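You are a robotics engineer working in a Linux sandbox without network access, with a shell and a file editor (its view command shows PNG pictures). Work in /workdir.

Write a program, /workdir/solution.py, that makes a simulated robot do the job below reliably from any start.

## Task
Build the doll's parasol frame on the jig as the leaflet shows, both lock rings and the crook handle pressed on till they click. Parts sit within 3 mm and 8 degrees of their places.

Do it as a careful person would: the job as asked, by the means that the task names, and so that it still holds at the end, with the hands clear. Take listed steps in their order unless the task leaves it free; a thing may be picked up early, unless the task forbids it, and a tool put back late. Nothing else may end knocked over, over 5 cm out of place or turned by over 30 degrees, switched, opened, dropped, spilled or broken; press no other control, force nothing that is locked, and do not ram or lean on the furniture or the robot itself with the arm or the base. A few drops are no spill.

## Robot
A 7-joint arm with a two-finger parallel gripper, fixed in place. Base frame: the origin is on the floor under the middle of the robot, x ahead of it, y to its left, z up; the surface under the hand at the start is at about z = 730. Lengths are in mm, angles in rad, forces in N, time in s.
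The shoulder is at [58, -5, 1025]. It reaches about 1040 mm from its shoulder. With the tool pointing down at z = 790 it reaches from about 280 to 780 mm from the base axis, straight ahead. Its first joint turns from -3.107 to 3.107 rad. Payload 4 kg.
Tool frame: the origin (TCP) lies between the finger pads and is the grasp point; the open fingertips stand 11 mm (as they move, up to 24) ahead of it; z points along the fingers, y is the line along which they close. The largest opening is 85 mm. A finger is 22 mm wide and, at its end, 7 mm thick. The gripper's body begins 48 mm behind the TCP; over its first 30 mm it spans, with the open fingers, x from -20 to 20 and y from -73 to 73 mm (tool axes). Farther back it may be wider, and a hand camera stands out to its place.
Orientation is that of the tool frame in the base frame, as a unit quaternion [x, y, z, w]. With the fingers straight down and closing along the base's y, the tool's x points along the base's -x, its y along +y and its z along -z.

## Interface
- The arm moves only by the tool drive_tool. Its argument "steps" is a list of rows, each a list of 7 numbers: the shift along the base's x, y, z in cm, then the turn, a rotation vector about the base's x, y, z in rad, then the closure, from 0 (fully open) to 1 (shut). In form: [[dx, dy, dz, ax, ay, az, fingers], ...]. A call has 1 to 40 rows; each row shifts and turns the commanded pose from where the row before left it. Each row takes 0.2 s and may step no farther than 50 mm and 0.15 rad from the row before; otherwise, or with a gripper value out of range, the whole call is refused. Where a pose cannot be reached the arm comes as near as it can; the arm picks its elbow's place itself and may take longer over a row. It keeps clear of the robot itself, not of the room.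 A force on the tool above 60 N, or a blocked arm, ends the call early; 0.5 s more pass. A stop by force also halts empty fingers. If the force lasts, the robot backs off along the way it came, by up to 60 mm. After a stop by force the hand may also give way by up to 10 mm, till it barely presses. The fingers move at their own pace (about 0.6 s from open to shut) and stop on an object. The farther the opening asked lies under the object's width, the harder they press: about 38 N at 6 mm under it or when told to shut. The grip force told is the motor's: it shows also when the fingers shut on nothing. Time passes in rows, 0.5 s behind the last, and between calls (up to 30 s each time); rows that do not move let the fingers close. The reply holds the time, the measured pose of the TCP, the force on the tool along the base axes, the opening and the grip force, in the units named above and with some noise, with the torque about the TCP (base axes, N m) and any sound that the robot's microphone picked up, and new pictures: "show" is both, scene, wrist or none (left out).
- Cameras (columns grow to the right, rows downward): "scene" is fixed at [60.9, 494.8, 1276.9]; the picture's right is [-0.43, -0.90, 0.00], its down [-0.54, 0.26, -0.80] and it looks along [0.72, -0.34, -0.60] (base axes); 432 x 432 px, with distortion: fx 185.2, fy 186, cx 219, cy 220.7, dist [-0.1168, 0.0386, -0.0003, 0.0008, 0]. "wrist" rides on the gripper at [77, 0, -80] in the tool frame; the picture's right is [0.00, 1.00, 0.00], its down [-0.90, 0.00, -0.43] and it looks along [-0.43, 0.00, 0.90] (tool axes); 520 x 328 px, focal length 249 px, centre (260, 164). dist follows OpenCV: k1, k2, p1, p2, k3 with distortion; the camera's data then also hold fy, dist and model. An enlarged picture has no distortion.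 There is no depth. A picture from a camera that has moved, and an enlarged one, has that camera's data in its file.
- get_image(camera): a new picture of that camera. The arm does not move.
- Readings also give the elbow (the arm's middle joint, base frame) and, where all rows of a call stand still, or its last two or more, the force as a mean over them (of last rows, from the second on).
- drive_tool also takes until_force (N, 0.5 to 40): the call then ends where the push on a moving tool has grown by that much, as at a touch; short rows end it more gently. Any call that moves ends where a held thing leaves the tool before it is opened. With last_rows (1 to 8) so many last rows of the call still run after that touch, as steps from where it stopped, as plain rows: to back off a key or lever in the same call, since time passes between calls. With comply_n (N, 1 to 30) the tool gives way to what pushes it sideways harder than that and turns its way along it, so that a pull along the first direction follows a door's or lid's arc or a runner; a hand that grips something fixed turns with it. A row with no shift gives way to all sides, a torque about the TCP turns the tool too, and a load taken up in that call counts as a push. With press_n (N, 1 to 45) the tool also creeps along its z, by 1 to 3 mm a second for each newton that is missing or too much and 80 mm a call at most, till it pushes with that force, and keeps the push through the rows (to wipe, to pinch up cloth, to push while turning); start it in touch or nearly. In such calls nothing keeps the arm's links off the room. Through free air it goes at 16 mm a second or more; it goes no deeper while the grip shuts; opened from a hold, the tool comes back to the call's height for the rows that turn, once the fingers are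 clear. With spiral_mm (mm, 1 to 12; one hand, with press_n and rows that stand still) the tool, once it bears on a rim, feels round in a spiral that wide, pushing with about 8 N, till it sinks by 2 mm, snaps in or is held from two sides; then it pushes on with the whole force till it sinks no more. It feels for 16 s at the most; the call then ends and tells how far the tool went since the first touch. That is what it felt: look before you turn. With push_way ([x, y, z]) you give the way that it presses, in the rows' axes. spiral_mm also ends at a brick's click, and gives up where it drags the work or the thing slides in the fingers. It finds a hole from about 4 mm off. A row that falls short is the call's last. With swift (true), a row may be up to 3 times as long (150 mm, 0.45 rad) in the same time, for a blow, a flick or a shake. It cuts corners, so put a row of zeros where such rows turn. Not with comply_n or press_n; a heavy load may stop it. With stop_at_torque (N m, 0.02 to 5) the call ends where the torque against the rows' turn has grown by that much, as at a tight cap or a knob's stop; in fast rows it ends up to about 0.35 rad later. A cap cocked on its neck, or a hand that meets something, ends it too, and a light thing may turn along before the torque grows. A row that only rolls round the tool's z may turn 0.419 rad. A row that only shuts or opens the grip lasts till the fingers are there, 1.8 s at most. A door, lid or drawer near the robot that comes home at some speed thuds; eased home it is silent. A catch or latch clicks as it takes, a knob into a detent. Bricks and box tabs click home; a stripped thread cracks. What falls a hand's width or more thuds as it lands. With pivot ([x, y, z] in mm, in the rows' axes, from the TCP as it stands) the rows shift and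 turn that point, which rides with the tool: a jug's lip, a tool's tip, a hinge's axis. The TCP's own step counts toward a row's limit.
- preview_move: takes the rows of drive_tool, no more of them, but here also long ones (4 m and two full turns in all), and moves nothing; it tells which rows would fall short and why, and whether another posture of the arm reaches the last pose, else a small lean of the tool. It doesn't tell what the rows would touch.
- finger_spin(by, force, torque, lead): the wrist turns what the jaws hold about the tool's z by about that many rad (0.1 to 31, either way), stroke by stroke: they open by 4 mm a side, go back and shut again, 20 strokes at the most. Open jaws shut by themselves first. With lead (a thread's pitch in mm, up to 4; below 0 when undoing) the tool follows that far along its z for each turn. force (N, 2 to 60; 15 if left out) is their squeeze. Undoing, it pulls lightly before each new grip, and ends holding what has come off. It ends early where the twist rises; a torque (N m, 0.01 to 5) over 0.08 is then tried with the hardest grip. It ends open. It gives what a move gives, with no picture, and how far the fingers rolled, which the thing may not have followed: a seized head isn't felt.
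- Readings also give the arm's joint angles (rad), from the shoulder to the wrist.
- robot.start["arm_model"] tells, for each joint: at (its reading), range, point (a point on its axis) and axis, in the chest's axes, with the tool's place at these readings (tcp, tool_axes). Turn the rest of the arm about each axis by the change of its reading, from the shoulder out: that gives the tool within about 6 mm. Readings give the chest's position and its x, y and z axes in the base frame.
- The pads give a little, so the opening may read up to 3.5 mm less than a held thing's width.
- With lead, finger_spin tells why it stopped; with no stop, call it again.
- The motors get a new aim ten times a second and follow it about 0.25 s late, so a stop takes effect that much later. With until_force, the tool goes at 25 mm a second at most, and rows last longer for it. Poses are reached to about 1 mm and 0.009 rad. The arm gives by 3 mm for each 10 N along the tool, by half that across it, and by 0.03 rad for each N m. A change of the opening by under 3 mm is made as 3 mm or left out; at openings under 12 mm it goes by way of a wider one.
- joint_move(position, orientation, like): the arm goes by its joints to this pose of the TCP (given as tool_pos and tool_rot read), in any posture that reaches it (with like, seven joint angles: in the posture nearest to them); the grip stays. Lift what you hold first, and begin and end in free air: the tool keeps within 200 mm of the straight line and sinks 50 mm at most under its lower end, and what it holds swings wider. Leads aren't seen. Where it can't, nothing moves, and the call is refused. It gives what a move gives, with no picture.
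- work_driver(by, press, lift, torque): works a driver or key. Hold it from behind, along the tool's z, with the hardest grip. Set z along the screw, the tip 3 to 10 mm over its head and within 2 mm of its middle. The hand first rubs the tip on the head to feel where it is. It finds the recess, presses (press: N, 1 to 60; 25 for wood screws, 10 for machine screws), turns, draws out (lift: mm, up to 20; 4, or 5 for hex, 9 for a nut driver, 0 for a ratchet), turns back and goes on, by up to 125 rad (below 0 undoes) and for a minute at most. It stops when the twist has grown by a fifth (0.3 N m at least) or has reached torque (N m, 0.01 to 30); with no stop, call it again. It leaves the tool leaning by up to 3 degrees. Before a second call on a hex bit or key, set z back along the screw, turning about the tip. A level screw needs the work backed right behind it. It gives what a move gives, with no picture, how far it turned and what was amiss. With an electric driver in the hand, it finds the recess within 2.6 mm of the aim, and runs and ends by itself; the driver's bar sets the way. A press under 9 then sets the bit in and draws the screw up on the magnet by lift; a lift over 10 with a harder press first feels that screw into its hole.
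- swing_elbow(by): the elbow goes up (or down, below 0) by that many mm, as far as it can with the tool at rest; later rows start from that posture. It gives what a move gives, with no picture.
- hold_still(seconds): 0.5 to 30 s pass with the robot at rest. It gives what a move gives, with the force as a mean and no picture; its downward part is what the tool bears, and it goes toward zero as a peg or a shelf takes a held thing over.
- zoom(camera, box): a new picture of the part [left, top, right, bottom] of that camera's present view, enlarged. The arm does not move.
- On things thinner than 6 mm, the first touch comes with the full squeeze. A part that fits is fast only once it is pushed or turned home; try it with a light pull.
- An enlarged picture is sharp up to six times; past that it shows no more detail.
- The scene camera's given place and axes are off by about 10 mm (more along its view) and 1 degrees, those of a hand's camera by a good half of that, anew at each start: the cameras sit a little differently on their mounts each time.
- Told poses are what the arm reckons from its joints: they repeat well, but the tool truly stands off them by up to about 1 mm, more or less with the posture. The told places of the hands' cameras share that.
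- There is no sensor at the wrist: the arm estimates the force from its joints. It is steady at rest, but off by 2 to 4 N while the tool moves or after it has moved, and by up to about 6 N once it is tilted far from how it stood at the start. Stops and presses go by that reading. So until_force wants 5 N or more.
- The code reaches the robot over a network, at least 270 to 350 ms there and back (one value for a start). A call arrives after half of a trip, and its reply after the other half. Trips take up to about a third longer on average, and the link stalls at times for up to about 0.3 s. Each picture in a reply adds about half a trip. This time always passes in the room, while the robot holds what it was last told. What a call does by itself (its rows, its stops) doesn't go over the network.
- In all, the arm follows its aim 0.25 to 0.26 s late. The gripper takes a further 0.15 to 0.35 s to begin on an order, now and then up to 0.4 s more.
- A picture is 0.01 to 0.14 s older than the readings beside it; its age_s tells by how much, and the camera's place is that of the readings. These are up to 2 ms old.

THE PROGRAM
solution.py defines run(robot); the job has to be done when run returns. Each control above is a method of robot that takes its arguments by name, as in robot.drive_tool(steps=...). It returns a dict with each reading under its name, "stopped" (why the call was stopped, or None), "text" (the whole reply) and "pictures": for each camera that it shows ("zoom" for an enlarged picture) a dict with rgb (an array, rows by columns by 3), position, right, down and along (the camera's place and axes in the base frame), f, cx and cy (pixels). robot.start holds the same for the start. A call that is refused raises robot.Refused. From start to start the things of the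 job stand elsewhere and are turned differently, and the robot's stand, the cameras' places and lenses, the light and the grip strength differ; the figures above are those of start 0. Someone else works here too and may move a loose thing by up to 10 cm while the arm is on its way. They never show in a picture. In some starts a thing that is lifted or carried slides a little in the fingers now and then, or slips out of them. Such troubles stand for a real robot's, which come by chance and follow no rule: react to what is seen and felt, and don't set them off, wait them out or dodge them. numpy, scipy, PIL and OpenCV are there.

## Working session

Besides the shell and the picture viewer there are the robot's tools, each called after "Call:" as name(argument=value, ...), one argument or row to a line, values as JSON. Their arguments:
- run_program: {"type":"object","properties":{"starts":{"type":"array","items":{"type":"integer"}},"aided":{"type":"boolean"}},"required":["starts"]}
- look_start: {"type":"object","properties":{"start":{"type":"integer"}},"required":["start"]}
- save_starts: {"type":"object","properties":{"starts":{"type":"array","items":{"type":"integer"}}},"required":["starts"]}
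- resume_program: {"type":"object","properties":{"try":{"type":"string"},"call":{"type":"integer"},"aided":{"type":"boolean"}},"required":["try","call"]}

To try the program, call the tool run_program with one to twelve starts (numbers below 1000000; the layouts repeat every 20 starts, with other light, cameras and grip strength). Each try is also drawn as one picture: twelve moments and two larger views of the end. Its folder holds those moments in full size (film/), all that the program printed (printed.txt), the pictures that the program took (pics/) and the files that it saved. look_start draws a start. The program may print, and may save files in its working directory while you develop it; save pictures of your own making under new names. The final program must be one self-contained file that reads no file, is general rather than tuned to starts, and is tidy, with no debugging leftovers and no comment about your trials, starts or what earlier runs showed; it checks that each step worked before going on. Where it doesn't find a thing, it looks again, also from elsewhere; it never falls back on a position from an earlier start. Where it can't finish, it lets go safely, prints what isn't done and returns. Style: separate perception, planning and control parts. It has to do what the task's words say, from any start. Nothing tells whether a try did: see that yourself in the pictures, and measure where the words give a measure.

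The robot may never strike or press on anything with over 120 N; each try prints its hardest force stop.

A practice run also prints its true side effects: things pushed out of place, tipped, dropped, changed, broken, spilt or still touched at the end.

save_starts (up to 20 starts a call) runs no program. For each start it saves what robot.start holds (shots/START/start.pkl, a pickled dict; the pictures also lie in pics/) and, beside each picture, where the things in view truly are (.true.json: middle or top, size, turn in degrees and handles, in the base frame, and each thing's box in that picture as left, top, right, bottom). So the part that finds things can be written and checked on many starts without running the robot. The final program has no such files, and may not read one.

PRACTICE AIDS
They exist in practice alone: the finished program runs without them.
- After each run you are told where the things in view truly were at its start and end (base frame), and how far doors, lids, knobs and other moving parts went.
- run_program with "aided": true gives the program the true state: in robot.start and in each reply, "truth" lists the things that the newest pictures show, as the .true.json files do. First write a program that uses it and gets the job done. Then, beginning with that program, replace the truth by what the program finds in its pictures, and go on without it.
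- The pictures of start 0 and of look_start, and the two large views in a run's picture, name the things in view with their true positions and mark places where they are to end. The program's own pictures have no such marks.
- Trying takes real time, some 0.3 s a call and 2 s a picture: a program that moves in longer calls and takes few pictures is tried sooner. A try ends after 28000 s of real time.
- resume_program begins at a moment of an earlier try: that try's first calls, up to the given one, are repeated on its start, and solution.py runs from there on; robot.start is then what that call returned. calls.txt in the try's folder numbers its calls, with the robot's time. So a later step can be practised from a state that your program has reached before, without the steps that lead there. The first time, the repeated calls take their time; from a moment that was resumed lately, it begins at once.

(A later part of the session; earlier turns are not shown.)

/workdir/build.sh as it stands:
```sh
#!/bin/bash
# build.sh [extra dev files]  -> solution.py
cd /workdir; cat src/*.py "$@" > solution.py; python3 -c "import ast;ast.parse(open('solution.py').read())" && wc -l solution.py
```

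```bash
cd /workdir && cat dev/ends.py; python3 dev/ends.py 066
```

```text
import sys,glob,os
from PIL import Image,ImageDraw
run=sys.argv[1]
ds=sorted(glob.glob(f'runs/{run}_start*'))
W,H=420,265
S=Image.new('RGB',(W*4,H*((len(ds)+1)//2)))
for i,d in enumerate(ds):
    z=sorted(glob.glob(d+'/pics/*_zoom.png'),key=lambda p:int(os.path.basename(p).split('_')[0]))[-1]
    a=Image.open(z).convert('RGB'); a.thumbnail((W,H))
    f=Image.open(d+'/film.png').convert('RGB').crop((640,600,1280,1000)); f.thumbnail((W,H))
    x,y=(i%2)*2*W,(i//2)*H
    S.paste(a,(x,y)); S.paste(f,(x+W,y)); ImageDraw.Draw(S).text((x+3,y+3),d.split('/')[-1],fill=(255,255,0))
S.save('dev/ends.png')
```

```bash
cd /workdir && python3 dev/ends.py 066 && cp dev/ends.png dev/ends066.png && python3 dev/ends.py 067 && cp dev/ends.png dev/ends067.png && for d in runs/066_start* runs/067_start*; do echo "$d clicks: $(grep -c -i 'click' $d/calls.txt) thuds: $(grep -c -i 'thud' $d/calls.txt)"; done; head -5 runs/067_start285/calls.txt | cut -c1-200; cmp solution.py dev/solution_066.py && echo same
```

```text
runs/066_start272 clicks: 0 thuds: 0
runs/066_start273 clicks: 0 thuds: 0
runs/066_start274 clicks: 0 thuds: 0
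runs/066_start275 clicks: 0 thuds: 0
runs/066_start276 clicks: 0 thuds: 0
runs/066_start277 clicks: 0 thuds: 0
runs/066_start278 clicks: 0 thuds: 0
runs/067_start279 clicks: 0 thuds: 0
runs/067_start280 clicks: 0 thuds: 0
runs/067_start281 clicks: 0 thuds: 0
runs/067_start282 clicks: 0 thuds: 0
runs/067_start283 clicks: 0 thuds: 0
runs/067_start284 clicks: 0 thuds: 0
runs/067_start285 clicks: 0 thuds: 0
1 3.3 s drive_tool
2 3.6 s get_image
3 6.0 s drive_tool
4 6.3 s get_image
5 8.7 s drive_tool
same
```

View /workdir/dev/ends066.png

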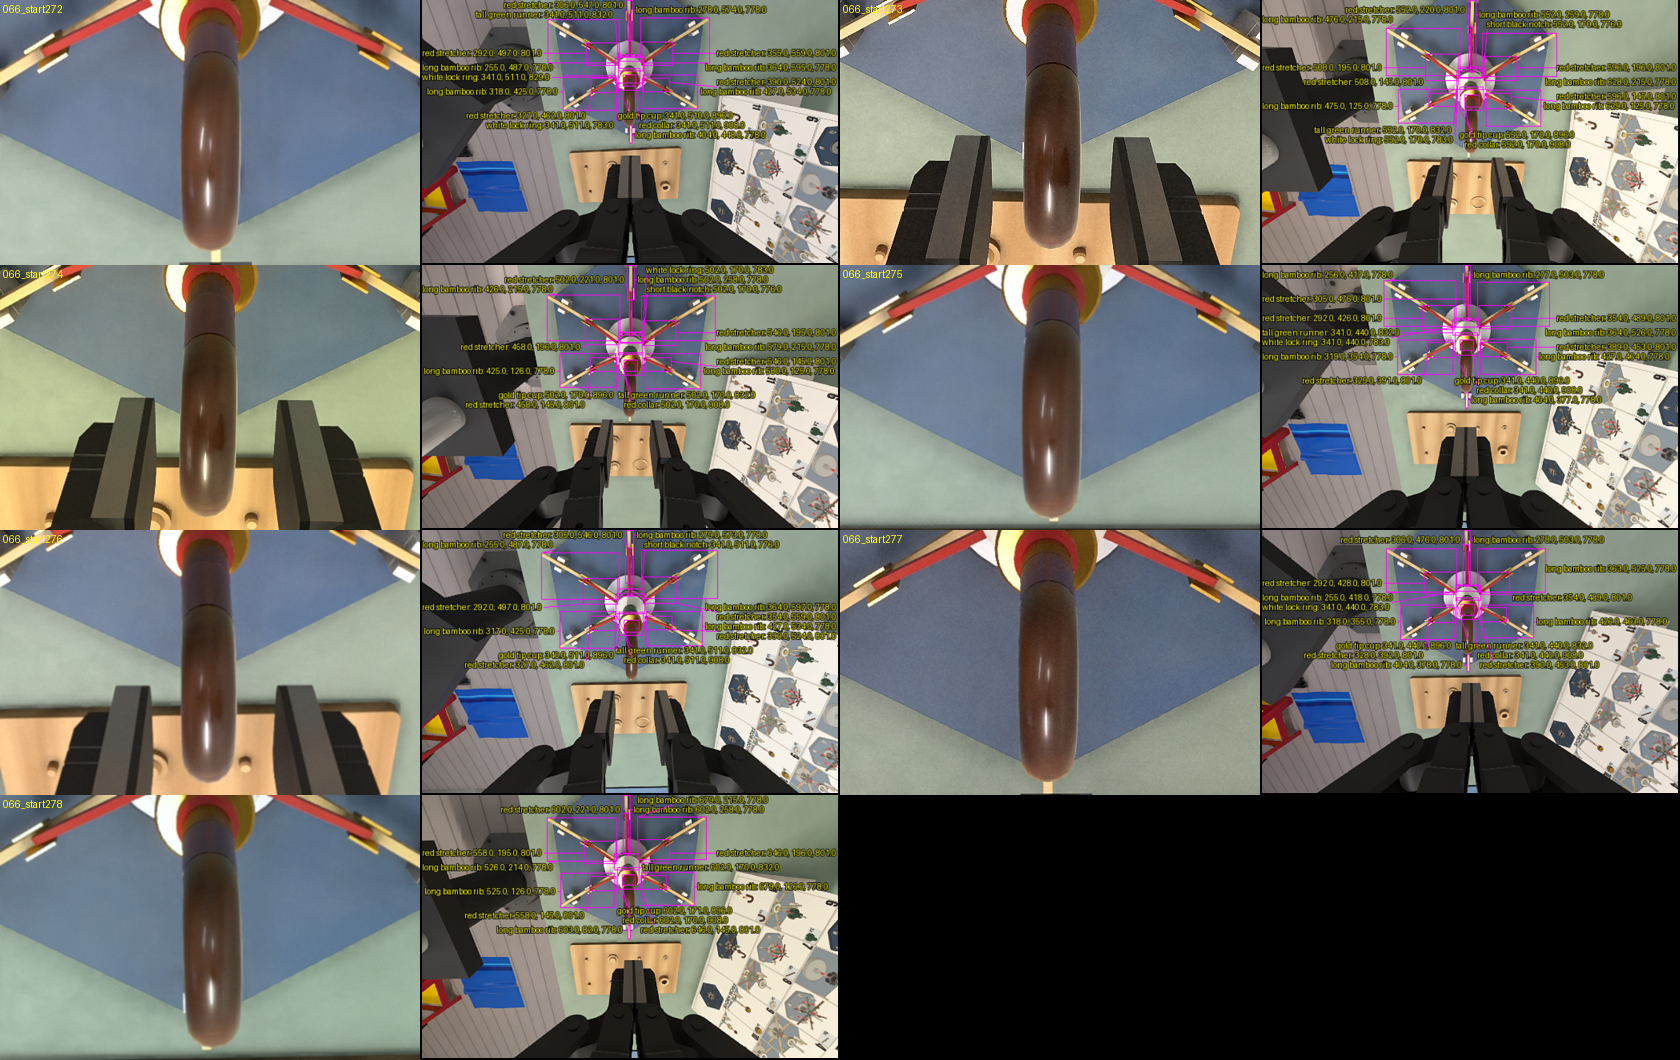

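View /workdir/dev/ends067.png

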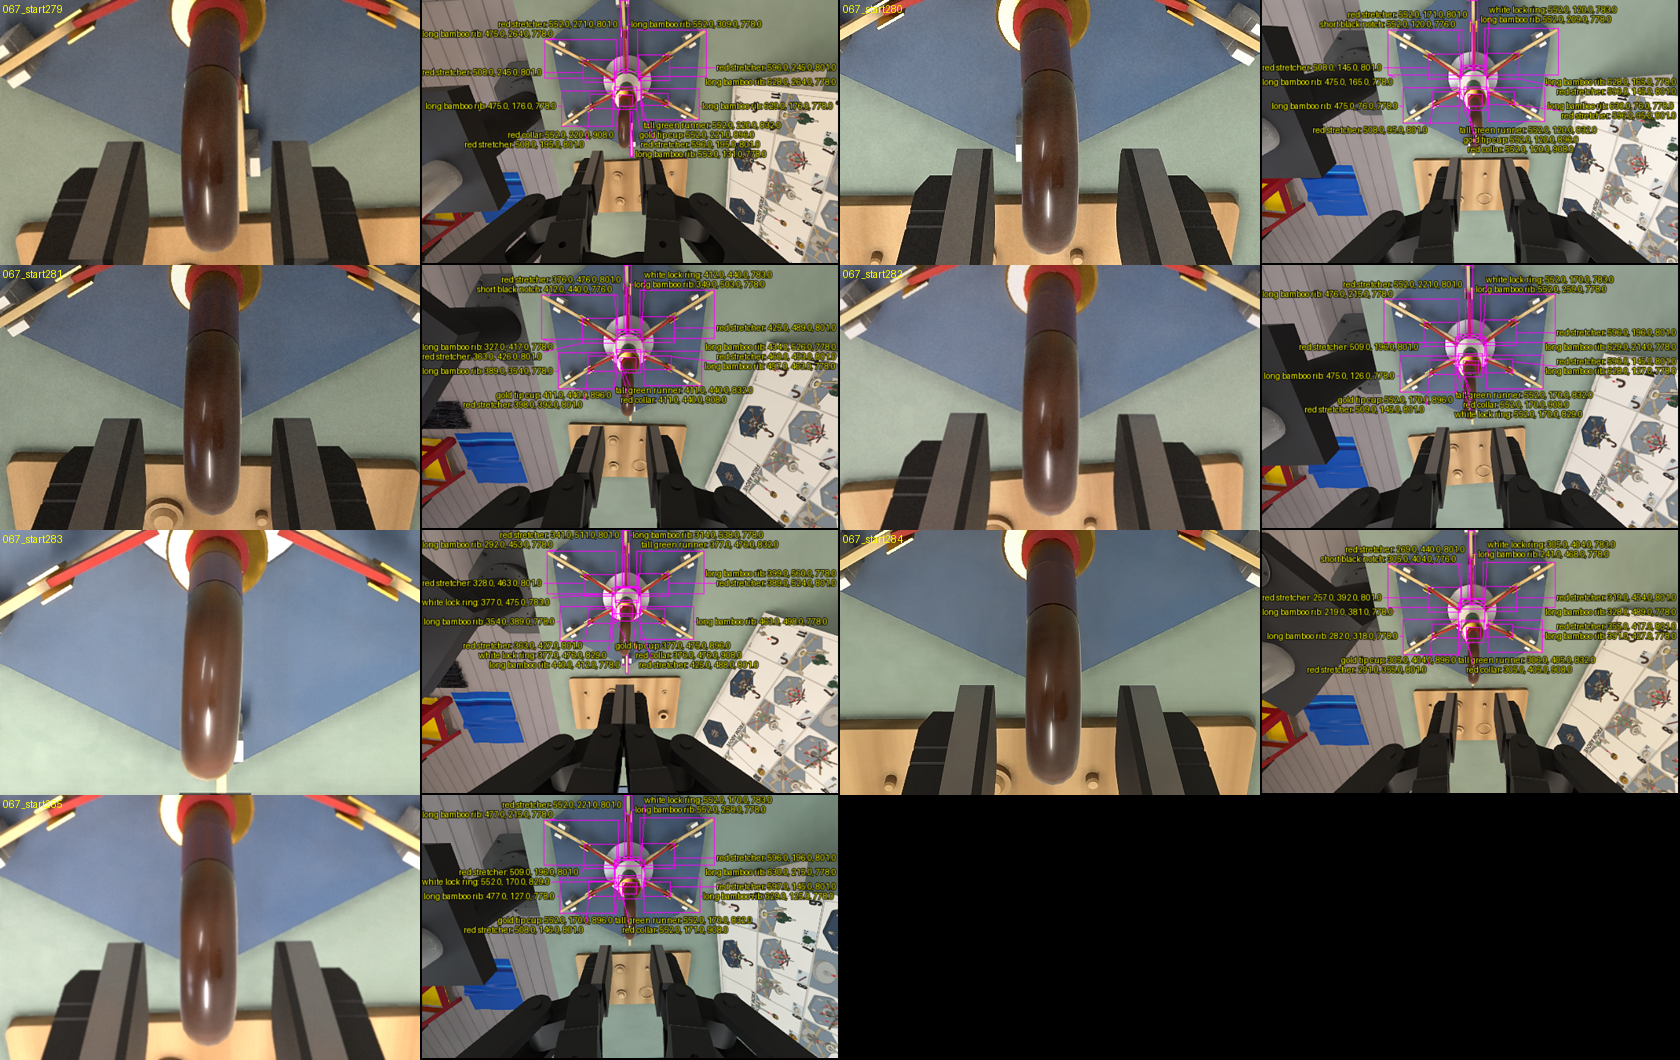

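```bash
cd /workdir && grep -n -i 'click' solution.py | cut -c1-160; sed -n '2845,2893p' solution.py
```

```text
2029:    (cramped), and whether a push fit has been heard to click home."""
2035:        self.clicked, self.cramped = False, False
2048:            self.clicked = sound in ("snap", "click") or (self.clicked and sound != "pop")
2642:    how far above it the part may stop and yet be got there, whether it must be pressed home till it clicks,
2649:    clicks: bool = False
2665:    on_stick(RING, 48.5, (58,), leeway=NEARLY_SEATED, clicks=True),
2669:    on_stick(RING, 94.5, (124,), leeway=NEARLY_SEATED, clicks=True),
2672:    on_stick(CROOK, 184, (200,), gap_above=20, leeway=10, clicks=True, directions=6),
2742:        """Lowers the held part into its place, presses it if it is to click and the grip is firm, and lets it go.
2743:        Tells whether it got there. If it hasn't clicked, it is left there to be pushed home with the fingertips."""
2749:        pressing = step.clicks and self.grip.firm and above < NEARLY_SEATED
2750:        home = self.press(tool) if pressing else not step.clicks
2755:            self.done[step], arm.clicked = part, False
2762:        """Pushes down, harder each time, until there has been a click.
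2770:            if arm.clicked:
2777:        if not (there or (step.clicks and step in self.done) or self.recheck(part)):
2783:        """Sees whether parts have got to their places already; pushes one home that is there but hasn't clicked."""
2785:            if step.clicks:
2804:            self.done[step], part.pose, self.arm.clicked = part, goal, False
2809:            raise Setback("the lock ring went home without a click")
            arm.set_opening(self.grip.opening)  # The fingers may have shut on the stick, or on whatever else is there.
        if arm.cramped:
            self.relax()
        elif arm.aim[2, 3] < TABLE_Z + 300:
            arm.move(raised(arm.aim, 30), 10)
        if self.parts and not self.held:
            if arm.gripping and arm.opening > arm.asked_opening + 1.5:
                self.let_go()
            if self.last_seen is not None and norm((self.last_seen - self.jig.pose[:3, 3])[:2]) < 220:
                self.track_jig()
                self.look_in_place()
            self.find_missing(self.last_seen)

    def persist(self, action):
        """Does something; after a setback, recovers and tries it again."""
        for attempt in range(ATTEMPTS):
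            try:
                if attempt:
                    self.recover()
                return action()
            except Setback as setback:
                reason = setback
                print(f"Setback: {reason}")
        raise Impasse(reason)

    def build(self):
        self.persist(self.survey)
        for _ in range(2 * len(LEAFLET_STEPS)):
            self.persist(self.advance)

    def stand_clear(self):
        """Empties the hand and takes it away from all things."""
        with contextlib.suppress(Setback):
            self.check_hold()
        with contextlib.suppress(Setback):
            if self.held:
                self.let_go()
        with contextlib.suppress(Setback):
            self.arm.move(raised(self.arm.aim, 60))


def run(robot):
    builder = Builder(Arm(robot))
    try:
        builder.build()
    except Exception as reason:
        print(f"Stopped: {reason}")
    builder.stand_clear()
    print("Not done: " + ", ".join(step.kind.name for step in builder.left) if builder.left else "The frame is built.")
```

Call:
run_program(
  starts=[286,287,288,289,290,291],
  aided=false,
)

```text
start 286: the program ran to its end; ended at 1196 s after 494 calls; force stops 0; side effects: none; picture: runs/068_start286/film.png
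truly, at the start (base frame, mm): short black notch middle [767.0, -220.0, 748.0], turned 69.0 degrees; yellow stop sleeve middle [632.0, -123.0, 753.0], turned -90.0 degrees; tall green runner middle [429.0, -195.0, 758.0], turned -100.0 degrees; gold tip cup middle [483.0, -307.0, 736.0], turned -116.0 degrees; red collar middle [702.0, -123.0, 751.0], turned -90.0 degrees; long bamboo rib middle [661.0, 525.0, 760.0], turned -12.0 degrees; red stretcher middle [525.0, 554.0, 755.0], turned -12.0 degrees; long bamboo rib middle [654.0, 492.0, 760.0], turned -12.0 degrees; red stretcher middle [518.0, 520.0, 755.0], turned -12.0 degrees; long bamboo rib middle [647.0, 459.0, 760.0], turned -12.0 degrees; red stretcher middle [511.0, 487.0, 755.0], turned -12.0 degrees; long bamboo rib middle [640.0, 425.0, 760.0], turned -12.0 degrees; red stretcher middle [504.0, 454.0, 755.0], turned -12.0 degrees; long bamboo rib middle [633.0, 392.0, 760.0], turned -12.0 degrees; red stretcher middle [497.0, 420.0, 755.0], turned -12.0 degrees; long bamboo rib middle [626.0, 359.0, 760.0], turned -12.0 degrees
truly, at the end (base frame, mm): short black notch middle [602.0, 120.0, 776.0], turned 150.0 degrees; tall green runner middle [602.0, 120.0, 832.0], turned 30.0 degrees; gold tip cup middle [602.0, 120.0, 896.0], turned -70.0 degrees; red collar middle [602.0, 120.0, 908.0], turned 172.0 degrees; long bamboo rib middle [525.0, 76.0, 778.0], turned -150.0 degrees; red stretcher middle [558.0, 94.0, 801.0], turned -150.0 degrees; long bamboo rib middle [526.0, 164.0, 778.0], turned 150.0 degrees; red stretcher middle [558.0, 146.0, 801.0], turned 150.0 degrees; long bamboo rib middle [602.0, 208.0, 778.0], turned 90.0 degrees; red stretcher middle [602.0, 171.0, 801.0],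 turned 90.0 degrees; long bamboo rib middle [680.0, 165.0, 778.0], turned 30.0 degrees; red stretcher middle [646.0, 145.0, 801.0], turned 30.0 degrees; long bamboo rib middle [679.0, 75.0, 778.0], turned -30.0 degrees; red stretcher middle [645.0, 95.0, 801.0], turned -30.0 degrees; white lock ring middle [602.0, 120.0, 783.0], turned -74.0 degrees; white lock ring middle [602.0, 120.0, 829.0], turned -60.0 degrees
Setback: the arm stopped on its way: stopped in row 5: the held thing left the tool; the commanded pose is now the measured one
Setback: the arm stopped on its way: stopped in row 6: the held thing left the tool; the commanded pose is now the measured one
Setback: the arm stopped on its way: stopped in row 6: the held thing left the tool; the commanded pose is now the measured one
Setback: the arm stopped on its way: stopped in row 6: the held thing left the tool; the commanded pose is now the measured one
The frame is built.

start 287: the program ran to its end; ended at 842 s after 366 calls; force stops 0; side effects: none; picture: runs/068_start287/film.png
truly, at the start (base frame, mm): short black notch middle [515.0, 98.0, 750.0], turned 95.0 degrees; yellow stop sleeve middle [597.0, 275.0, 753.0], turned -37.0 degrees; tall green runner middle [575.0, 47.0, 759.0], turned 136.0 degrees; gold tip cup middle [725.0, 215.0, 743.0], turned -117.0 degrees; red collar middle [639.0, 331.0, 751.0], turned -37.0 degrees; long bamboo rib middle [164.0, 744.0, 760.0], turned 45.0 degrees; long bamboo rib middle [188.0, 720.0, 760.0], turned 45.0 degrees; long bamboo rib middle [213.0, 696.0, 760.0], turned 45.0 degrees; long bamboo rib middle [237.0, 673.0, 760.0], turned 45.0 degrees; long bamboo rib middle [261.0, 649.0, 760.0], turned 45.0 degrees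; long bamboo rib middle [285.0, 625.0, 760.0], turned 45.0 degrees; white lock ring middle [556.0, 219.0, 752.0], turned -37.0 degrees; white lock ring middle [623.0, 169.0, 752.0], turned -37.0 degrees; crook handle middle [713.0, 276.0, 774.0], turned -37.0 degrees; blue frame jig middle [412.0, 440.0, 830.0], turned -45.0 degrees; hub board middle [610.0, 222.0, 743.0], turned -37.0 degrees
truly, at the end (base frame, mm): short black notch middle [412.0, 440.0, 776.0], turned -165.0 degrees; tall green runner middle [411.0, 440.0, 832.0], turned -165.0 degrees; gold tip cup middle [411.0, 440.0, 896.0], turned -107.0 degrees; red collar middle [411.0, 440.0, 908.0], turned 0.0 degrees; long bamboo rib middle [389.0, 355.0, 778.0], turned -105.0 degrees; red stretcher middle [398.0, 391.0, 801.0], turned -104.0 degrees; long bamboo rib middle [325.0, 417.0, 778.0], turned -165.0 degrees; red stretcher middle [363.0, 427.0, 801.0], turned -165.0 degrees; long bamboo rib middle [348.0, 503.0, 778.0], turned 135.0 degrees; red stretcher middle [376.0, 476.0, 801.0], turned 136.0 degrees; long bamboo rib middle [434.0, 525.0, 778.0], turned 75.0 degrees; red stretcher middle [425.0, 489.0, 801.0], turned 75.0 degrees; long bamboo rib middle [498.0, 463.0, 778.0], turned 15.0 degrees; red stretcher middle [461.0, 454.0, 801.0], turned 15.0 degrees; long bamboo rib middle [475.0, 377.0, 778.0], turned -45.0 degrees; white lock ring middle [412.0, 440.0, 783.0], turned -15.0 degrees
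The frame is built.

start 288: the program ran to its end; ended at 814 s after 362 calls; force stops 0; side effects: none; picture: runs/068_start288/film.png
truly, at the start (base frame, mm): short black notch middle [391.0, -94.0, 749.0], turned 14.0 degrees; yellow stop sleeve middle [589.0, -75.0, 753.0], turned -89.0 degrees; tall green runner middle [395.0, -172.0, 759.0], turned -174.0 degrees; gold tip cup middle [467.0, -249.0, 736.0], turned -139.0 degrees; red collar middle [659.0, -74.0, 751.0], turned -89.0 degrees; long bamboo rib middle [585.0, 566.0, 760.0], turned 4.0 degrees; red stretcher middle [447.0, 558.0, 755.0], turned 4.0 degrees; long bamboo rib middle [587.0, 533.0, 760.0], turned 4.0 degrees; red stretcher middle [449.0, 524.0, 755.0], turned 4.0 degrees; long bamboo rib middle [589.0, 499.0, 760.0], turned 4.0 degrees; red stretcher middle [451.0, 490.0, 755.0], turned 4.0 degrees; long bamboo rib middle [592.0, 465.0, 760.0], turned 4.0 degrees; red stretcher middle [453.0, 456.0, 755.0], turned 4.0 degrees; long bamboo rib middle [594.0, 431.0, 760.0], turned 4.0 degrees; red stretcher middle [455.0, 422.0, 755.0], turned 4.0 degrees; long bamboo rib middle [596.0, 397.0, 760.0], turned 4.0 degrees
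truly, at the end (base frame, mm): short black notch middle [552.0, 170.0, 776.0], turned 90.0 degrees; tall green runner middle [552.0, 170.0, 832.0], turned -89.0 degrees; gold tip cup middle [552.0, 170.0, 896.0], turned -72.0 degrees; red collar middle [552.0, 170.0, 908.0], turned -45.0 degrees; long bamboo rib middle [475.0, 125.0, 778.0], turned -150.0 degrees; red stretcher middle [509.0, 144.0, 801.0], turned -150.0 degrees; long bamboo rib middle [476.0, 214.0, 778.0], turned 150.0 degrees; red stretcher middle [508.0, 196.0, 801.0], turned 150.0 degrees; long bamboo rib middle [552.0, 259.0, 778.0], turned 90.0 degrees; red stretcher middle [551.0, 221.0, 801.0], turned 89.0 degrees; long bamboo rib middle [629.0, 215.0, 778.0], turned 30.0 degrees; red stretcher middle [596.0, 195.0, 801.0], turned 30.0 degrees; long bamboo rib middle [628.0, 126.0, 778.0], turned -30.0 degrees; red stretcher middle [596.0, 145.0, 801.0], turned -29.0 degrees; long bamboo rib middle [553.0, 82.0, 778.0], turned -90.0 degrees; white lock ring middle [552.0, 170.0, 783.0], turned -75.0 degrees
The frame is built.

start 289: the program ran to its end; ended at 2976 s after 1054 calls; force stops 0; side effects: none; picture: runs/068_start289/film.png
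truly, at the start (base frame, mm): short black notch middle [442.0, -73.0, 754.0], turned -90.0 degrees; yellow stop sleeve middle [582.0, -73.0, 753.0], turned -90.0 degrees; tall green runner middle [442.0, -236.0, 752.0], turned 33.0 degrees; gold tip cup middle [373.0, -148.0, 736.0], turned 105.0 degrees; red collar middle [652.0, -73.0, 751.0], turned -90.0 degrees; long bamboo rib middle [598.0, 589.0, 760.0], turned 3.0 degrees; red stretcher middle [459.0, 583.0, 755.0], turned 3.0 degrees; long bamboo rib middle [600.0, 555.0, 760.0], turned 3.0 degrees; red stretcher middle [461.0, 549.0, 755.0], turned 3.0 degrees; long bamboo rib middle [601.0, 521.0, 760.0], turned 3.0 degrees; red stretcher middle [462.0, 515.0, 755.0], turned 3.0 degrees; long bamboo rib middle [603.0, 487.0, 760.0], turned 3.0 degrees; red stretcher middle [464.0, 481.0, 755.0], turned 3.0 degrees; long bamboo rib middle [604.0, 453.0, 760.0], turned 3.0 degrees; red stretcher middle [466.0, 447.0, 755.0], turned 3.0 degrees; long bamboo rib middle [606.0, 419.0, 760.0], turned 3.0 degrees
truly, at the end (base frame, mm): tall green runner middle [552.0, 170.0, 832.0], turned 90.0 degrees; gold tip cup middle [552.0, 171.0, 896.0], turned 124.0 degrees; red collar middle [552.0, 170.0, 908.0], turned -30.0 degrees; long bamboo rib middle [476.0, 126.0, 778.0], turned -150.0 degrees; red stretcher middle [508.0, 195.0, 801.0], turned 150.0 degrees; long bamboo rib middle [475.0, 214.0, 778.0], turned 150.0 degrees; red stretcher middle [509.0, 145.0, 801.0], turned -149.0 degrees; long bamboo rib middle [552.0, 259.0, 778.0], turned 90.0 degrees; red stretcher middle [552.0, 221.0, 801.0], turned 90.0 degrees; long bamboo rib middle [630.0, 215.0, 778.0], turned 30.0 degrees; red stretcher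 middle [596.0, 195.0, 801.0], turned 29.0 degrees; long bamboo rib middle [630.0, 126.0, 778.0], turned -30.0 degrees; red stretcher middle [596.0, 145.0, 801.0], turned -30.0 degrees; long bamboo rib middle [552.0, 81.0, 778.0], turned -90.0 degrees; white lock ring middle [552.0, 170.0, 783.0], turned -75.0 degrees; white lock ring middle [552.0, 170.0, 829.0], turned -60.0 degrees
Setback: the rib isn't where it was
Setback: the rib doesn't sit in the fingers as it should
Setback: the rib doesn't sit in the fingers as it should
Setback: the rib doesn't sit in the fingers as it should
Setback: the rib doesn't sit in the fingers as it should
Setback: no rib is to be seen
Setback: the rib doesn't sit in the fingers as it should
Setback: the rib has shifted
Setback: a rib is out of its place
Setback: the rib doesn't sit in the fingers as it should
Setback: the rib has shifted
Setback: a rib is out of its place
Setback: the rib has shifted
Setback: the stretcher lies where it can't be gripped
Setback: the stretcher isn't where it was dragged to
The frame is built.

start 290: the program ran to its end; ended at 974 s after 423 calls; force stops 0; side effects: none; picture: runs/068_start290/film.png
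truly, at the start (base frame, mm): short black notch middle [442.0, -73.0, 754.0], turned -90.0 degrees; yellow stop sleeve middle [582.0, -73.0, 753.0], turned -90.0 degrees; tall green runner middle [533.0, -241.0, 752.0], turned -85.0 degrees; gold tip cup middle [730.0, -117.0, 736.0], turned 156.0 degrees; red collar middle [652.0, -73.0, 751.0], turned -90.0 degrees; long bamboo rib middle [601.0, 573.0, 760.0], turned -7.0 degrees; red stretcher middle [464.0, 589.0, 755.0], turned -7.0 degrees; long bamboo rib middle [598.0, 539.0, 760.0], turned -7.0 degrees; red stretcher middle [460.0, 555.0, 755.0], turned -7.0 degrees; long bamboo rib middle [594.0, 506.0, 760.0], turned -7.0 degrees; red stretcher middle [456.0, 521.0, 755.0], turned -7.0 degrees; long bamboo rib middle [590.0, 472.0, 760.0], turned -7.0 degrees; red stretcher middle [452.0, 488.0, 755.0], turned -7.0 degrees; long bamboo rib middle [586.0, 438.0, 760.0], turned -7.0 degrees; red stretcher middle [448.0, 454.0, 755.0], turned -7.0 degrees; long bamboo rib middle [582.0, 404.0, 760.0], turned -7.0 degrees
truly, at the end (base frame, mm): short black notch middle [552.0, 170.0, 776.0], turned -91.0 degrees; tall green runner middle [552.0, 170.0, 832.0], turned -30.0 degrees; gold tip cup middle [552.0, 170.0, 896.0], turned -145.0 degrees; red collar middle [552.0, 170.0, 908.0], turned -59.0 degrees; long bamboo rib middle [475.0, 126.0, 778.0], turned -150.0 degrees; red stretcher middle [508.0, 145.0, 801.0], turned -150.0 degrees; long bamboo rib middle [476.0, 215.0, 778.0], turned 150.0 degrees; red stretcher middle [509.0, 196.0, 801.0], turned 150.0 degrees; long bamboo rib middle [553.0, 259.0, 778.0], turned 90.0 degrees; red stretcher middle [553.0, 221.0, 801.0], turned 90.0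 degrees; long bamboo rib middle [630.0, 215.0, 778.0], turned 30.0 degrees; red stretcher middle [596.0, 195.0, 801.0], turned 30.0 degrees; long bamboo rib middle [628.0, 126.0, 778.0], turned -30.0 degrees; red stretcher middle [596.0, 144.0, 801.0], turned -30.0 degrees; long bamboo rib middle [553.0, 81.0, 778.0], turned -90.0 degrees; white lock ring middle [552.0, 170.0, 783.0], turned -75.0 degrees
Setback: the arm stopped on its way: stopped in row 6: the held thing left the tool; the commanded pose is now the measured one
The frame is built.

start 291: the program ran to its end; ended at 3279 s after 1131 calls; force stops 0; side effects: none; picture: runs/068_start291/film.png
truly, at the start (base frame, mm): short black notch middle [454.0, 74.0, 742.0], turned -135.0 degrees; yellow stop sleeve middle [499.0, 325.0, 753.0], turned -45.0 degrees; tall green runner middle [575.0, 176.0, 752.0], turned -115.0 degrees; gold tip cup middle [598.0, 247.0, 748.0], turned -150.0 degrees; red collar middle [548.0, 374.0, 751.0], turned -45.0 degrees; long bamboo rib middle [74.0, 822.0, 760.0], turned 37.0 degrees; red stretcher middle [-37.0, 739.0, 755.0], turned 37.0 degrees; long bamboo rib middle [94.0, 795.0, 760.0], turned 37.0 degrees; red stretcher middle [-17.0, 712.0, 755.0], turned 37.0 degrees; long bamboo rib middle [114.0, 768.0, 760.0], turned 37.0 degrees; red stretcher middle [3.0, 684.0, 755.0], turned 37.0 degrees; long bamboo rib middle [135.0, 740.0, 760.0], turned 37.0 degrees; red stretcher middle [24.0, 657.0, 755.0], turned 37.0 degrees; long bamboo rib middle [155.0, 713.0, 760.0], turned 37.0 degrees; red stretcher middle [44.0, 630.0, 755.0], turned 37.0 degrees; long bamboo rib middle [175.0, 686.0, 760.0], turned 37.0 degrees
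truly, at the end (base frame, mm): short black notch middle [305.0, 475.0, 776.0], turned -167.0 degrees; tall green runner middle [306.0, 475.0, 832.0], turned -44.0 degrees; gold tip cup middle [306.0, 475.0, 896.0], turned -84.0 degrees; red collar middle [305.0, 476.0, 908.0], turned -75.0 degrees; long bamboo rib middle [282.0, 389.0, 778.0], turned -105.0 degrees; red stretcher middle [292.0, 427.0, 801.0], turned -105.0 degrees; long bamboo rib middle [219.0, 453.0, 778.0], turned -164.0 degrees; red stretcher middle [270.0, 511.0, 801.0], turned 135.0 degrees; long bamboo rib middle [243.0, 538.0, 778.0], turned 135.0 degrees; red stretcher middle [257.0, 462.0, 801.0], turned -165.0 degrees; long bamboo rib middle [329.0, 560.0, 778.0], turned 75.0 degrees; red stretcher middle [319.0, 524.0, 801.0], turned 75.0 degrees; long bamboo rib middle [391.0, 498.0, 778.0], turned 16.0 degrees; red stretcher middle [355.0, 488.0, 801.0], turned 15.0 degrees; long bamboo rib middle [368.0, 412.0, 778.0], turned -44.0 degrees; red stretcher middle [341.0, 440.0, 801.0], turned -45.0 degrees
Setback: the rib isn't where it was
Setback: the rib doesn't sit in the fingers as it should
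Setback: the rib has shifted
Setback: the rib has shifted
Setback: a rib is out of its place
Setback: the rib doesn't sit in the fingers as it should
Setback: the rib has shifted
Setback: the rib didn't stay in its place
Setback: the rib doesn't sit in the fingers as it should
Setback: the rib has shifted
Setback: the rib didn't stay in its place
Setback: the stretcher isn't where it was
Setback: the stretcher lies where it can't be gripped
Setback: the stretcher lies where it can't be gripped
Setback: the stretcher isn't where it was
Setback: no stretcher is to be seen
The frame is built.
```

```bash
cd /workdir; python3 dev/ends.py 068; ./build.sh dev/hooks.py; sed -n '80,140p' dev/hooks.py | cut -c1-220
```

```text
3020 solution.py
    dlog('fit%d polish %s %s mid %s up %s moved %.0f cpu %.1f |' % (_nfit[0], part.kind.name, 'FOUND' if p else 'none', b.middle, b.pose[2, :3], apart(b.kind, b.pose, part.pose), time.process_time() - t), *['%.2f/%.2f' %
    _save(views, [b], others, 'polish')
    return p
_best_fit = best_fit
def best_fit(views, body, poses, others, reach):
    caller = sys._getframe(1).f_code.co_name
    T = _best_fit(views, body, poses, others, reach)
    dlog('  best %s %s %.2f d %s |' % (caller, _name(body), body.score, D6(poses[len(poses) // 2 if len(poses) > 9 else 0], body.pose)), *['%.2f' % t.score for t in T[:6]])
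    return T
_picture = Arm.picture; _npic = [0]
def _pic(self, *a, **kw):
    aim = self.aim; v = _picture(self, *a, **kw); _npic[0] += 1
    dlog('  pic%d #%d zoom %.1f view-aim %s q %s' % (_npic[0], self.robot.n, v.focal / 249.1, v.tool[:3, 3] - aim[:3, 3], self.joints))
    B = BUILDER[0]; done = {id(p): LEAFLET_STEPS.index(s) for s, p in B.done.items()}
    state = [(_name(b), b.pose, b.in_hand, done.get(id(b))) for b in [*B.fixtures.values(), *B.parts]]
    cam = v.tool @ v.mount; L = self.lens
    pickle.dump(dict(png=cv2.imencode('.png', v.rgb)[1], f=v.focal, cx=v.centre[0], cy=v.centre[1], position=cam[:3, 3], right=cam[:3, 0], down=cam[:3, 1], along=cam[:3, 2], width=self.opening, lens=(L.pose, np.median(L.
    return v
Arm.picture = _pic
BUILDER = [None]
_init = Builder.__init__
def _binit(self, arm):
    BUILDER[0] = self; arm.robot = Spy(arm.robot); _init(self, arm)
Builder.__init__ = _binit
def _wrap(cls, name, describe):
    f = getattr(cls, name)
    def g(self, *a, **kw):
        t = time.process_time(); d = describe(self, *a, **kw)
        if d is not None: dlog('>> %s %s' % (name, d))
        try: r = f(self, *a, **kw)
        except Exception as e:
            if not hasattr(e, 'told'): e.told = dlog('!! %s: %s' % (name, e if isinstance(e, (Setback, Impasse)) else __import__('traceback').format_exc()))
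            raise
        if name in ('lower', 'press'): dlog('<< %s ended %.1f %s' % (name, r, self.arm.clicked))
        if name == 'advance' and d: dlog('<< advance cpu %.1f' % (time.process_time() - t))
        return r
    setattr(cls, name, g)
def _grip(g): return 'w %.1f at %s z %s cost %.1f%s' % (g.width, g.pose[:3, 3].round(), g.pose[:3, 2], g.cost, ' askew' * bool(g.settled))
_wrap(Builder, 'advance', lambda s: '========== %d %s' % (LEAFLET_STEPS.index(s.left[0]), s.left[0].kind.name) if s.left else None)
_wrap(Builder, 'take', lambda s, p, w, **k: '%s at %s up %s %s waycost %.1f%s' % (p.kind.name, p.middle.round(), p.pose[2, :3], _grip(w.grip), w.cost, ' EXIT %s' % w.exit[1].round() if len(w.exit) > 1 else ''))
for _n in ('set_down', 'recover', 'overview', 'inspect', 'let_go', 'track_jig', 'recheck', 'drag', 'turn_over', 'push_home'): _wrap(Builder, _n, lambda s, *a, **k: '')
for _n in ('lower', 'press', 'put'): _wrap(Builder, _n, lambda s, *a, **k: None)
_wrap(Builder, 'release', lambda s, t, p: 'at %s up %s tool z %s' % (p[:3, 3].round(), p[2, :3], t[:3, 2]))
_wrap(Builder, 'identify', lambda s, k, p: '%s %s' % (k.name, p.round().tolist()))
_wrap(Builder, 'forget', lambda s, p: '%s %s' % (p.kind.name, p.middle.round()))
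_print = print
def print(*a): dlog('PRINT', *a); _print(*[str(x).replace('Setback: ', '').replace('the arm stopped on its way: ', '')[:60] for x in a])
_wrap(Builder, 'stand_clear', lambda s: 'peak MB %d cpu %.0f' % (__import__('resource').getrusage(0).ru_maxrss / 1024, time.process_time()))
```

View /workdir/runs/068_start289/film.png

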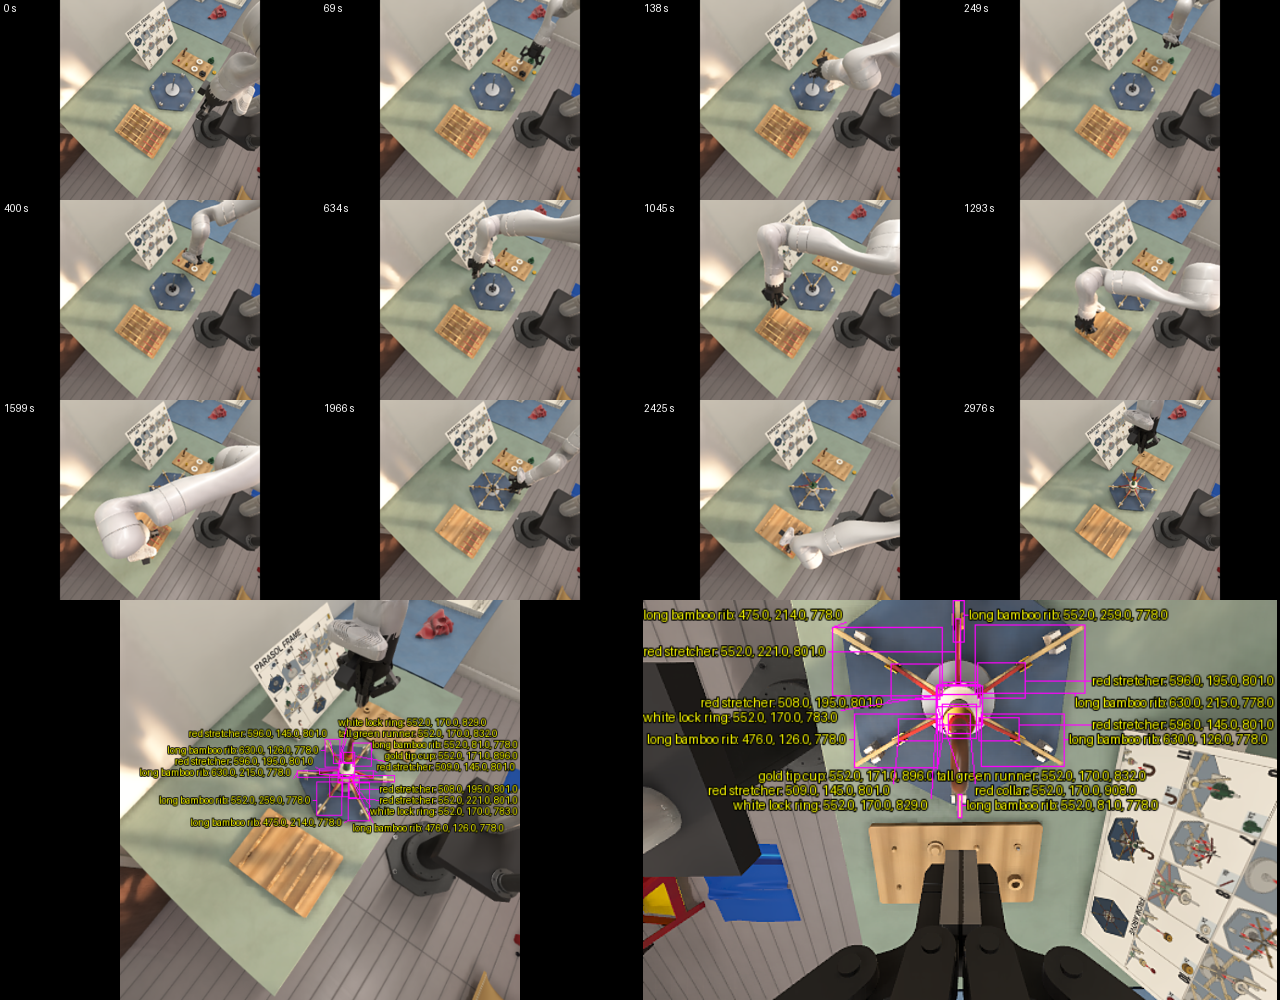

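Call:
run_program(
  starts=[289,291],
  aided=true,
)

```text
start 289: the program ran to its end; ended at 2635 s after 803 calls; force stops 0; side effects: none; picture: runs/069_start289/film.png
truly, at the start (base frame, mm): short black notch middle [442.0, -73.0, 754.0], turned -90.0 degrees; yellow stop sleeve middle [582.0, -73.0, 753.0], turned -90.0 degrees; tall green runner middle [442.0, -236.0, 752.0], turned 33.0 degrees; gold tip cup middle [373.0, -148.0, 736.0], turned 105.0 degrees; red collar middle [652.0, -73.0, 751.0], turned -90.0 degrees; long bamboo rib middle [598.0, 589.0, 760.0], turned 3.0 degrees; red stretcher middle [459.0, 583.0, 755.0], turned 3.0 degrees; long bamboo rib middle [600.0, 555.0, 760.0], turned 3.0 degrees; red stretcher middle [461.0, 549.0, 755.0], turned 3.0 degrees; long bamboo rib middle [601.0, 521.0, 760.0], turned 3.0 degrees; red stretcher middle [462.0, 515.0, 755.0], turned 3.0 degrees; long bamboo rib middle [603.0, 487.0, 760.0], turned 3.0 degrees; red stretcher middle [464.0, 481.0, 755.0], turned 3.0 degrees; long bamboo rib middle [604.0, 453.0, 760.0], turned 3.0 degrees; red stretcher middle [466.0, 447.0, 755.0], turned 3.0 degrees; long bamboo rib middle [606.0, 419.0, 760.0], turned 3.0 degrees
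truly, at the end (base frame, mm): short black notch middle [552.0, 170.0, 776.0], turned -29.0 degrees; yellow stop sleeve middle [582.0, -73.0, 753.0], turned -90.0 degrees; tall green runner middle [442.0, -236.0, 752.0], turned 33.0 degrees; gold tip cup middle [373.0, -148.0, 736.0], turned 105.0 degrees; long bamboo rib middle [598.0, 590.0, 760.0], turned 3.0 degrees; red stretcher middle [459.0, 583.0, 755.0], turned 3.0 degrees; long bamboo rib middle [476.0, 214.0, 778.0], turned 150.0 degrees; red stretcher middle [461.0, 549.0, 755.0], turned 3.0 degrees; long bamboo rib middle [552.0, 258.0, 778.0], turned 90.0 degrees; red stretcher middle [462.0, 515.0, 755.0], turned 3.0 degrees; long bamboo rib middle [629.0, 214.0, 778.0], turned 30.0 degrees; red stretcher middle [464.0, 481.0, 755.0], turned 3.0 degrees; long bamboo rib middle [630.0, 126.0, 778.0], turned -30.0 degrees; red stretcher middle [466.0, 447.0, 755.0], turned 3.0 degrees; long bamboo rib middle [552.0, 81.0, 778.0], turned -90.0 degrees; red stretcher middle [467.0, 413.0, 755.0], turned 3.0 degrees
the rib isn't where it was
the rib doesn't sit in the fingers as it should
the rib doesn't sit in the fingers as it should
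the rib doesn't sit in the fingers as it should
no rib is to be seen
no rib is to be seen
no rib is to be seen
no rib is to be seen
no rib is to be seen
the rib doesn't sit in the fingers as it should
no rib is to be seen
Stopped: no rib is to be seen
Not done: rib, lock ring, sleeve, runner, stretcher, stretch

start 291: the program ran to its end; ended at 3499 s after 1196 calls; force stops 0; side effects: none; picture: runs/069_start291/film.png
truly, at the start (base frame, mm): short black notch middle [454.0, 74.0, 742.0], turned -135.0 degrees; yellow stop sleeve middle [499.0, 325.0, 753.0], turned -45.0 degrees; tall green runner middle [575.0, 176.0, 752.0], turned -115.0 degrees; gold tip cup middle [598.0, 247.0, 748.0], turned -150.0 degrees; red collar middle [548.0, 374.0, 751.0], turned -45.0 degrees; long bamboo rib middle [74.0, 822.0, 760.0], turned 37.0 degrees; red stretcher middle [-37.0, 739.0, 755.0], turned 37.0 degrees; long bamboo rib middle [94.0, 795.0, 760.0], turned 37.0 degrees; red stretcher middle [-17.0, 712.0, 755.0], turned 37.0 degrees; long bamboo rib middle [114.0, 768.0, 760.0], turned 37.0 degrees; red stretcher middle [3.0, 684.0, 755.0], turned 37.0 degrees; long bamboo rib middle [135.0, 740.0, 760.0], turned 37.0 degrees; red stretcher middle [24.0, 657.0, 755.0], turned 37.0 degrees; long bamboo rib middle [155.0, 713.0, 760.0], turned 37.0 degrees; red stretcher middle [44.0, 630.0, 755.0], turned 37.0 degrees; long bamboo rib middle [175.0, 686.0, 760.0], turned 37.0 degrees
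truly, at the end (base frame, mm): tall green runner middle [298.0, 482.0, 832.0], turned -45.0 degrees; gold tip cup middle [598.0, 247.0, 748.0], turned -150.0 degrees; red collar middle [548.0, 374.0, 751.0], turned -45.0 degrees; long bamboo rib middle [214.0, 460.0, 778.0], turned -164.0 degrees; red stretcher middle [-38.0, 740.0, 755.0], turned 37.0 degrees; long bamboo rib middle [276.0, 397.0, 778.0], turned -104.0 degrees; red stretcher middle [247.0, 469.0, 801.0], turned -165.0 degrees; long bamboo rib middle [235.0, 544.0, 778.0], turned 135.0 degrees; red stretcher middle [261.0, 519.0, 801.0], turned 135.0 degrees; long bamboo rib middle [321.0, 568.0, 778.0], turned 75.0 degrees; red stretcher middle [311.0, 533.0, 801.0], turned 75.0 degrees; long bamboo rib middle [384.0, 506.0, 778.0], turned 15.0 degrees; red stretcher middle [348.0, 497.0, 801.0], turned 15.0 degrees; long bamboo rib middle [360.0, 422.0, 778.0], turned -45.0 degrees; red stretcher middle [334.0, 448.0, 801.0], turned -45.0 degrees; white lock ring middle [298.0, 483.0, 783.0], turned -15.0 degrees
the rib isn't where it was
the rib doesn't sit in the fingers as it should
the rib isn't where it was
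the rib doesn't sit in the fingers as it should
the rib doesn't sit in the fingers as it should
no rib is to be seen
stopped in row 11: the held thing left the tool; the command
the stretcher has shifted
the stretcher or something near it was in the fingers' way
no stretcher is to be seen
no stretcher is to be seen
no stretcher is to be seen
no stretcher is to be seen
the stretcher has shifted
the stretcher has shifted
Stopped: the stretcher has shifted
Not done: stretcher, lock ring, tip cup, collar, crook handl
```

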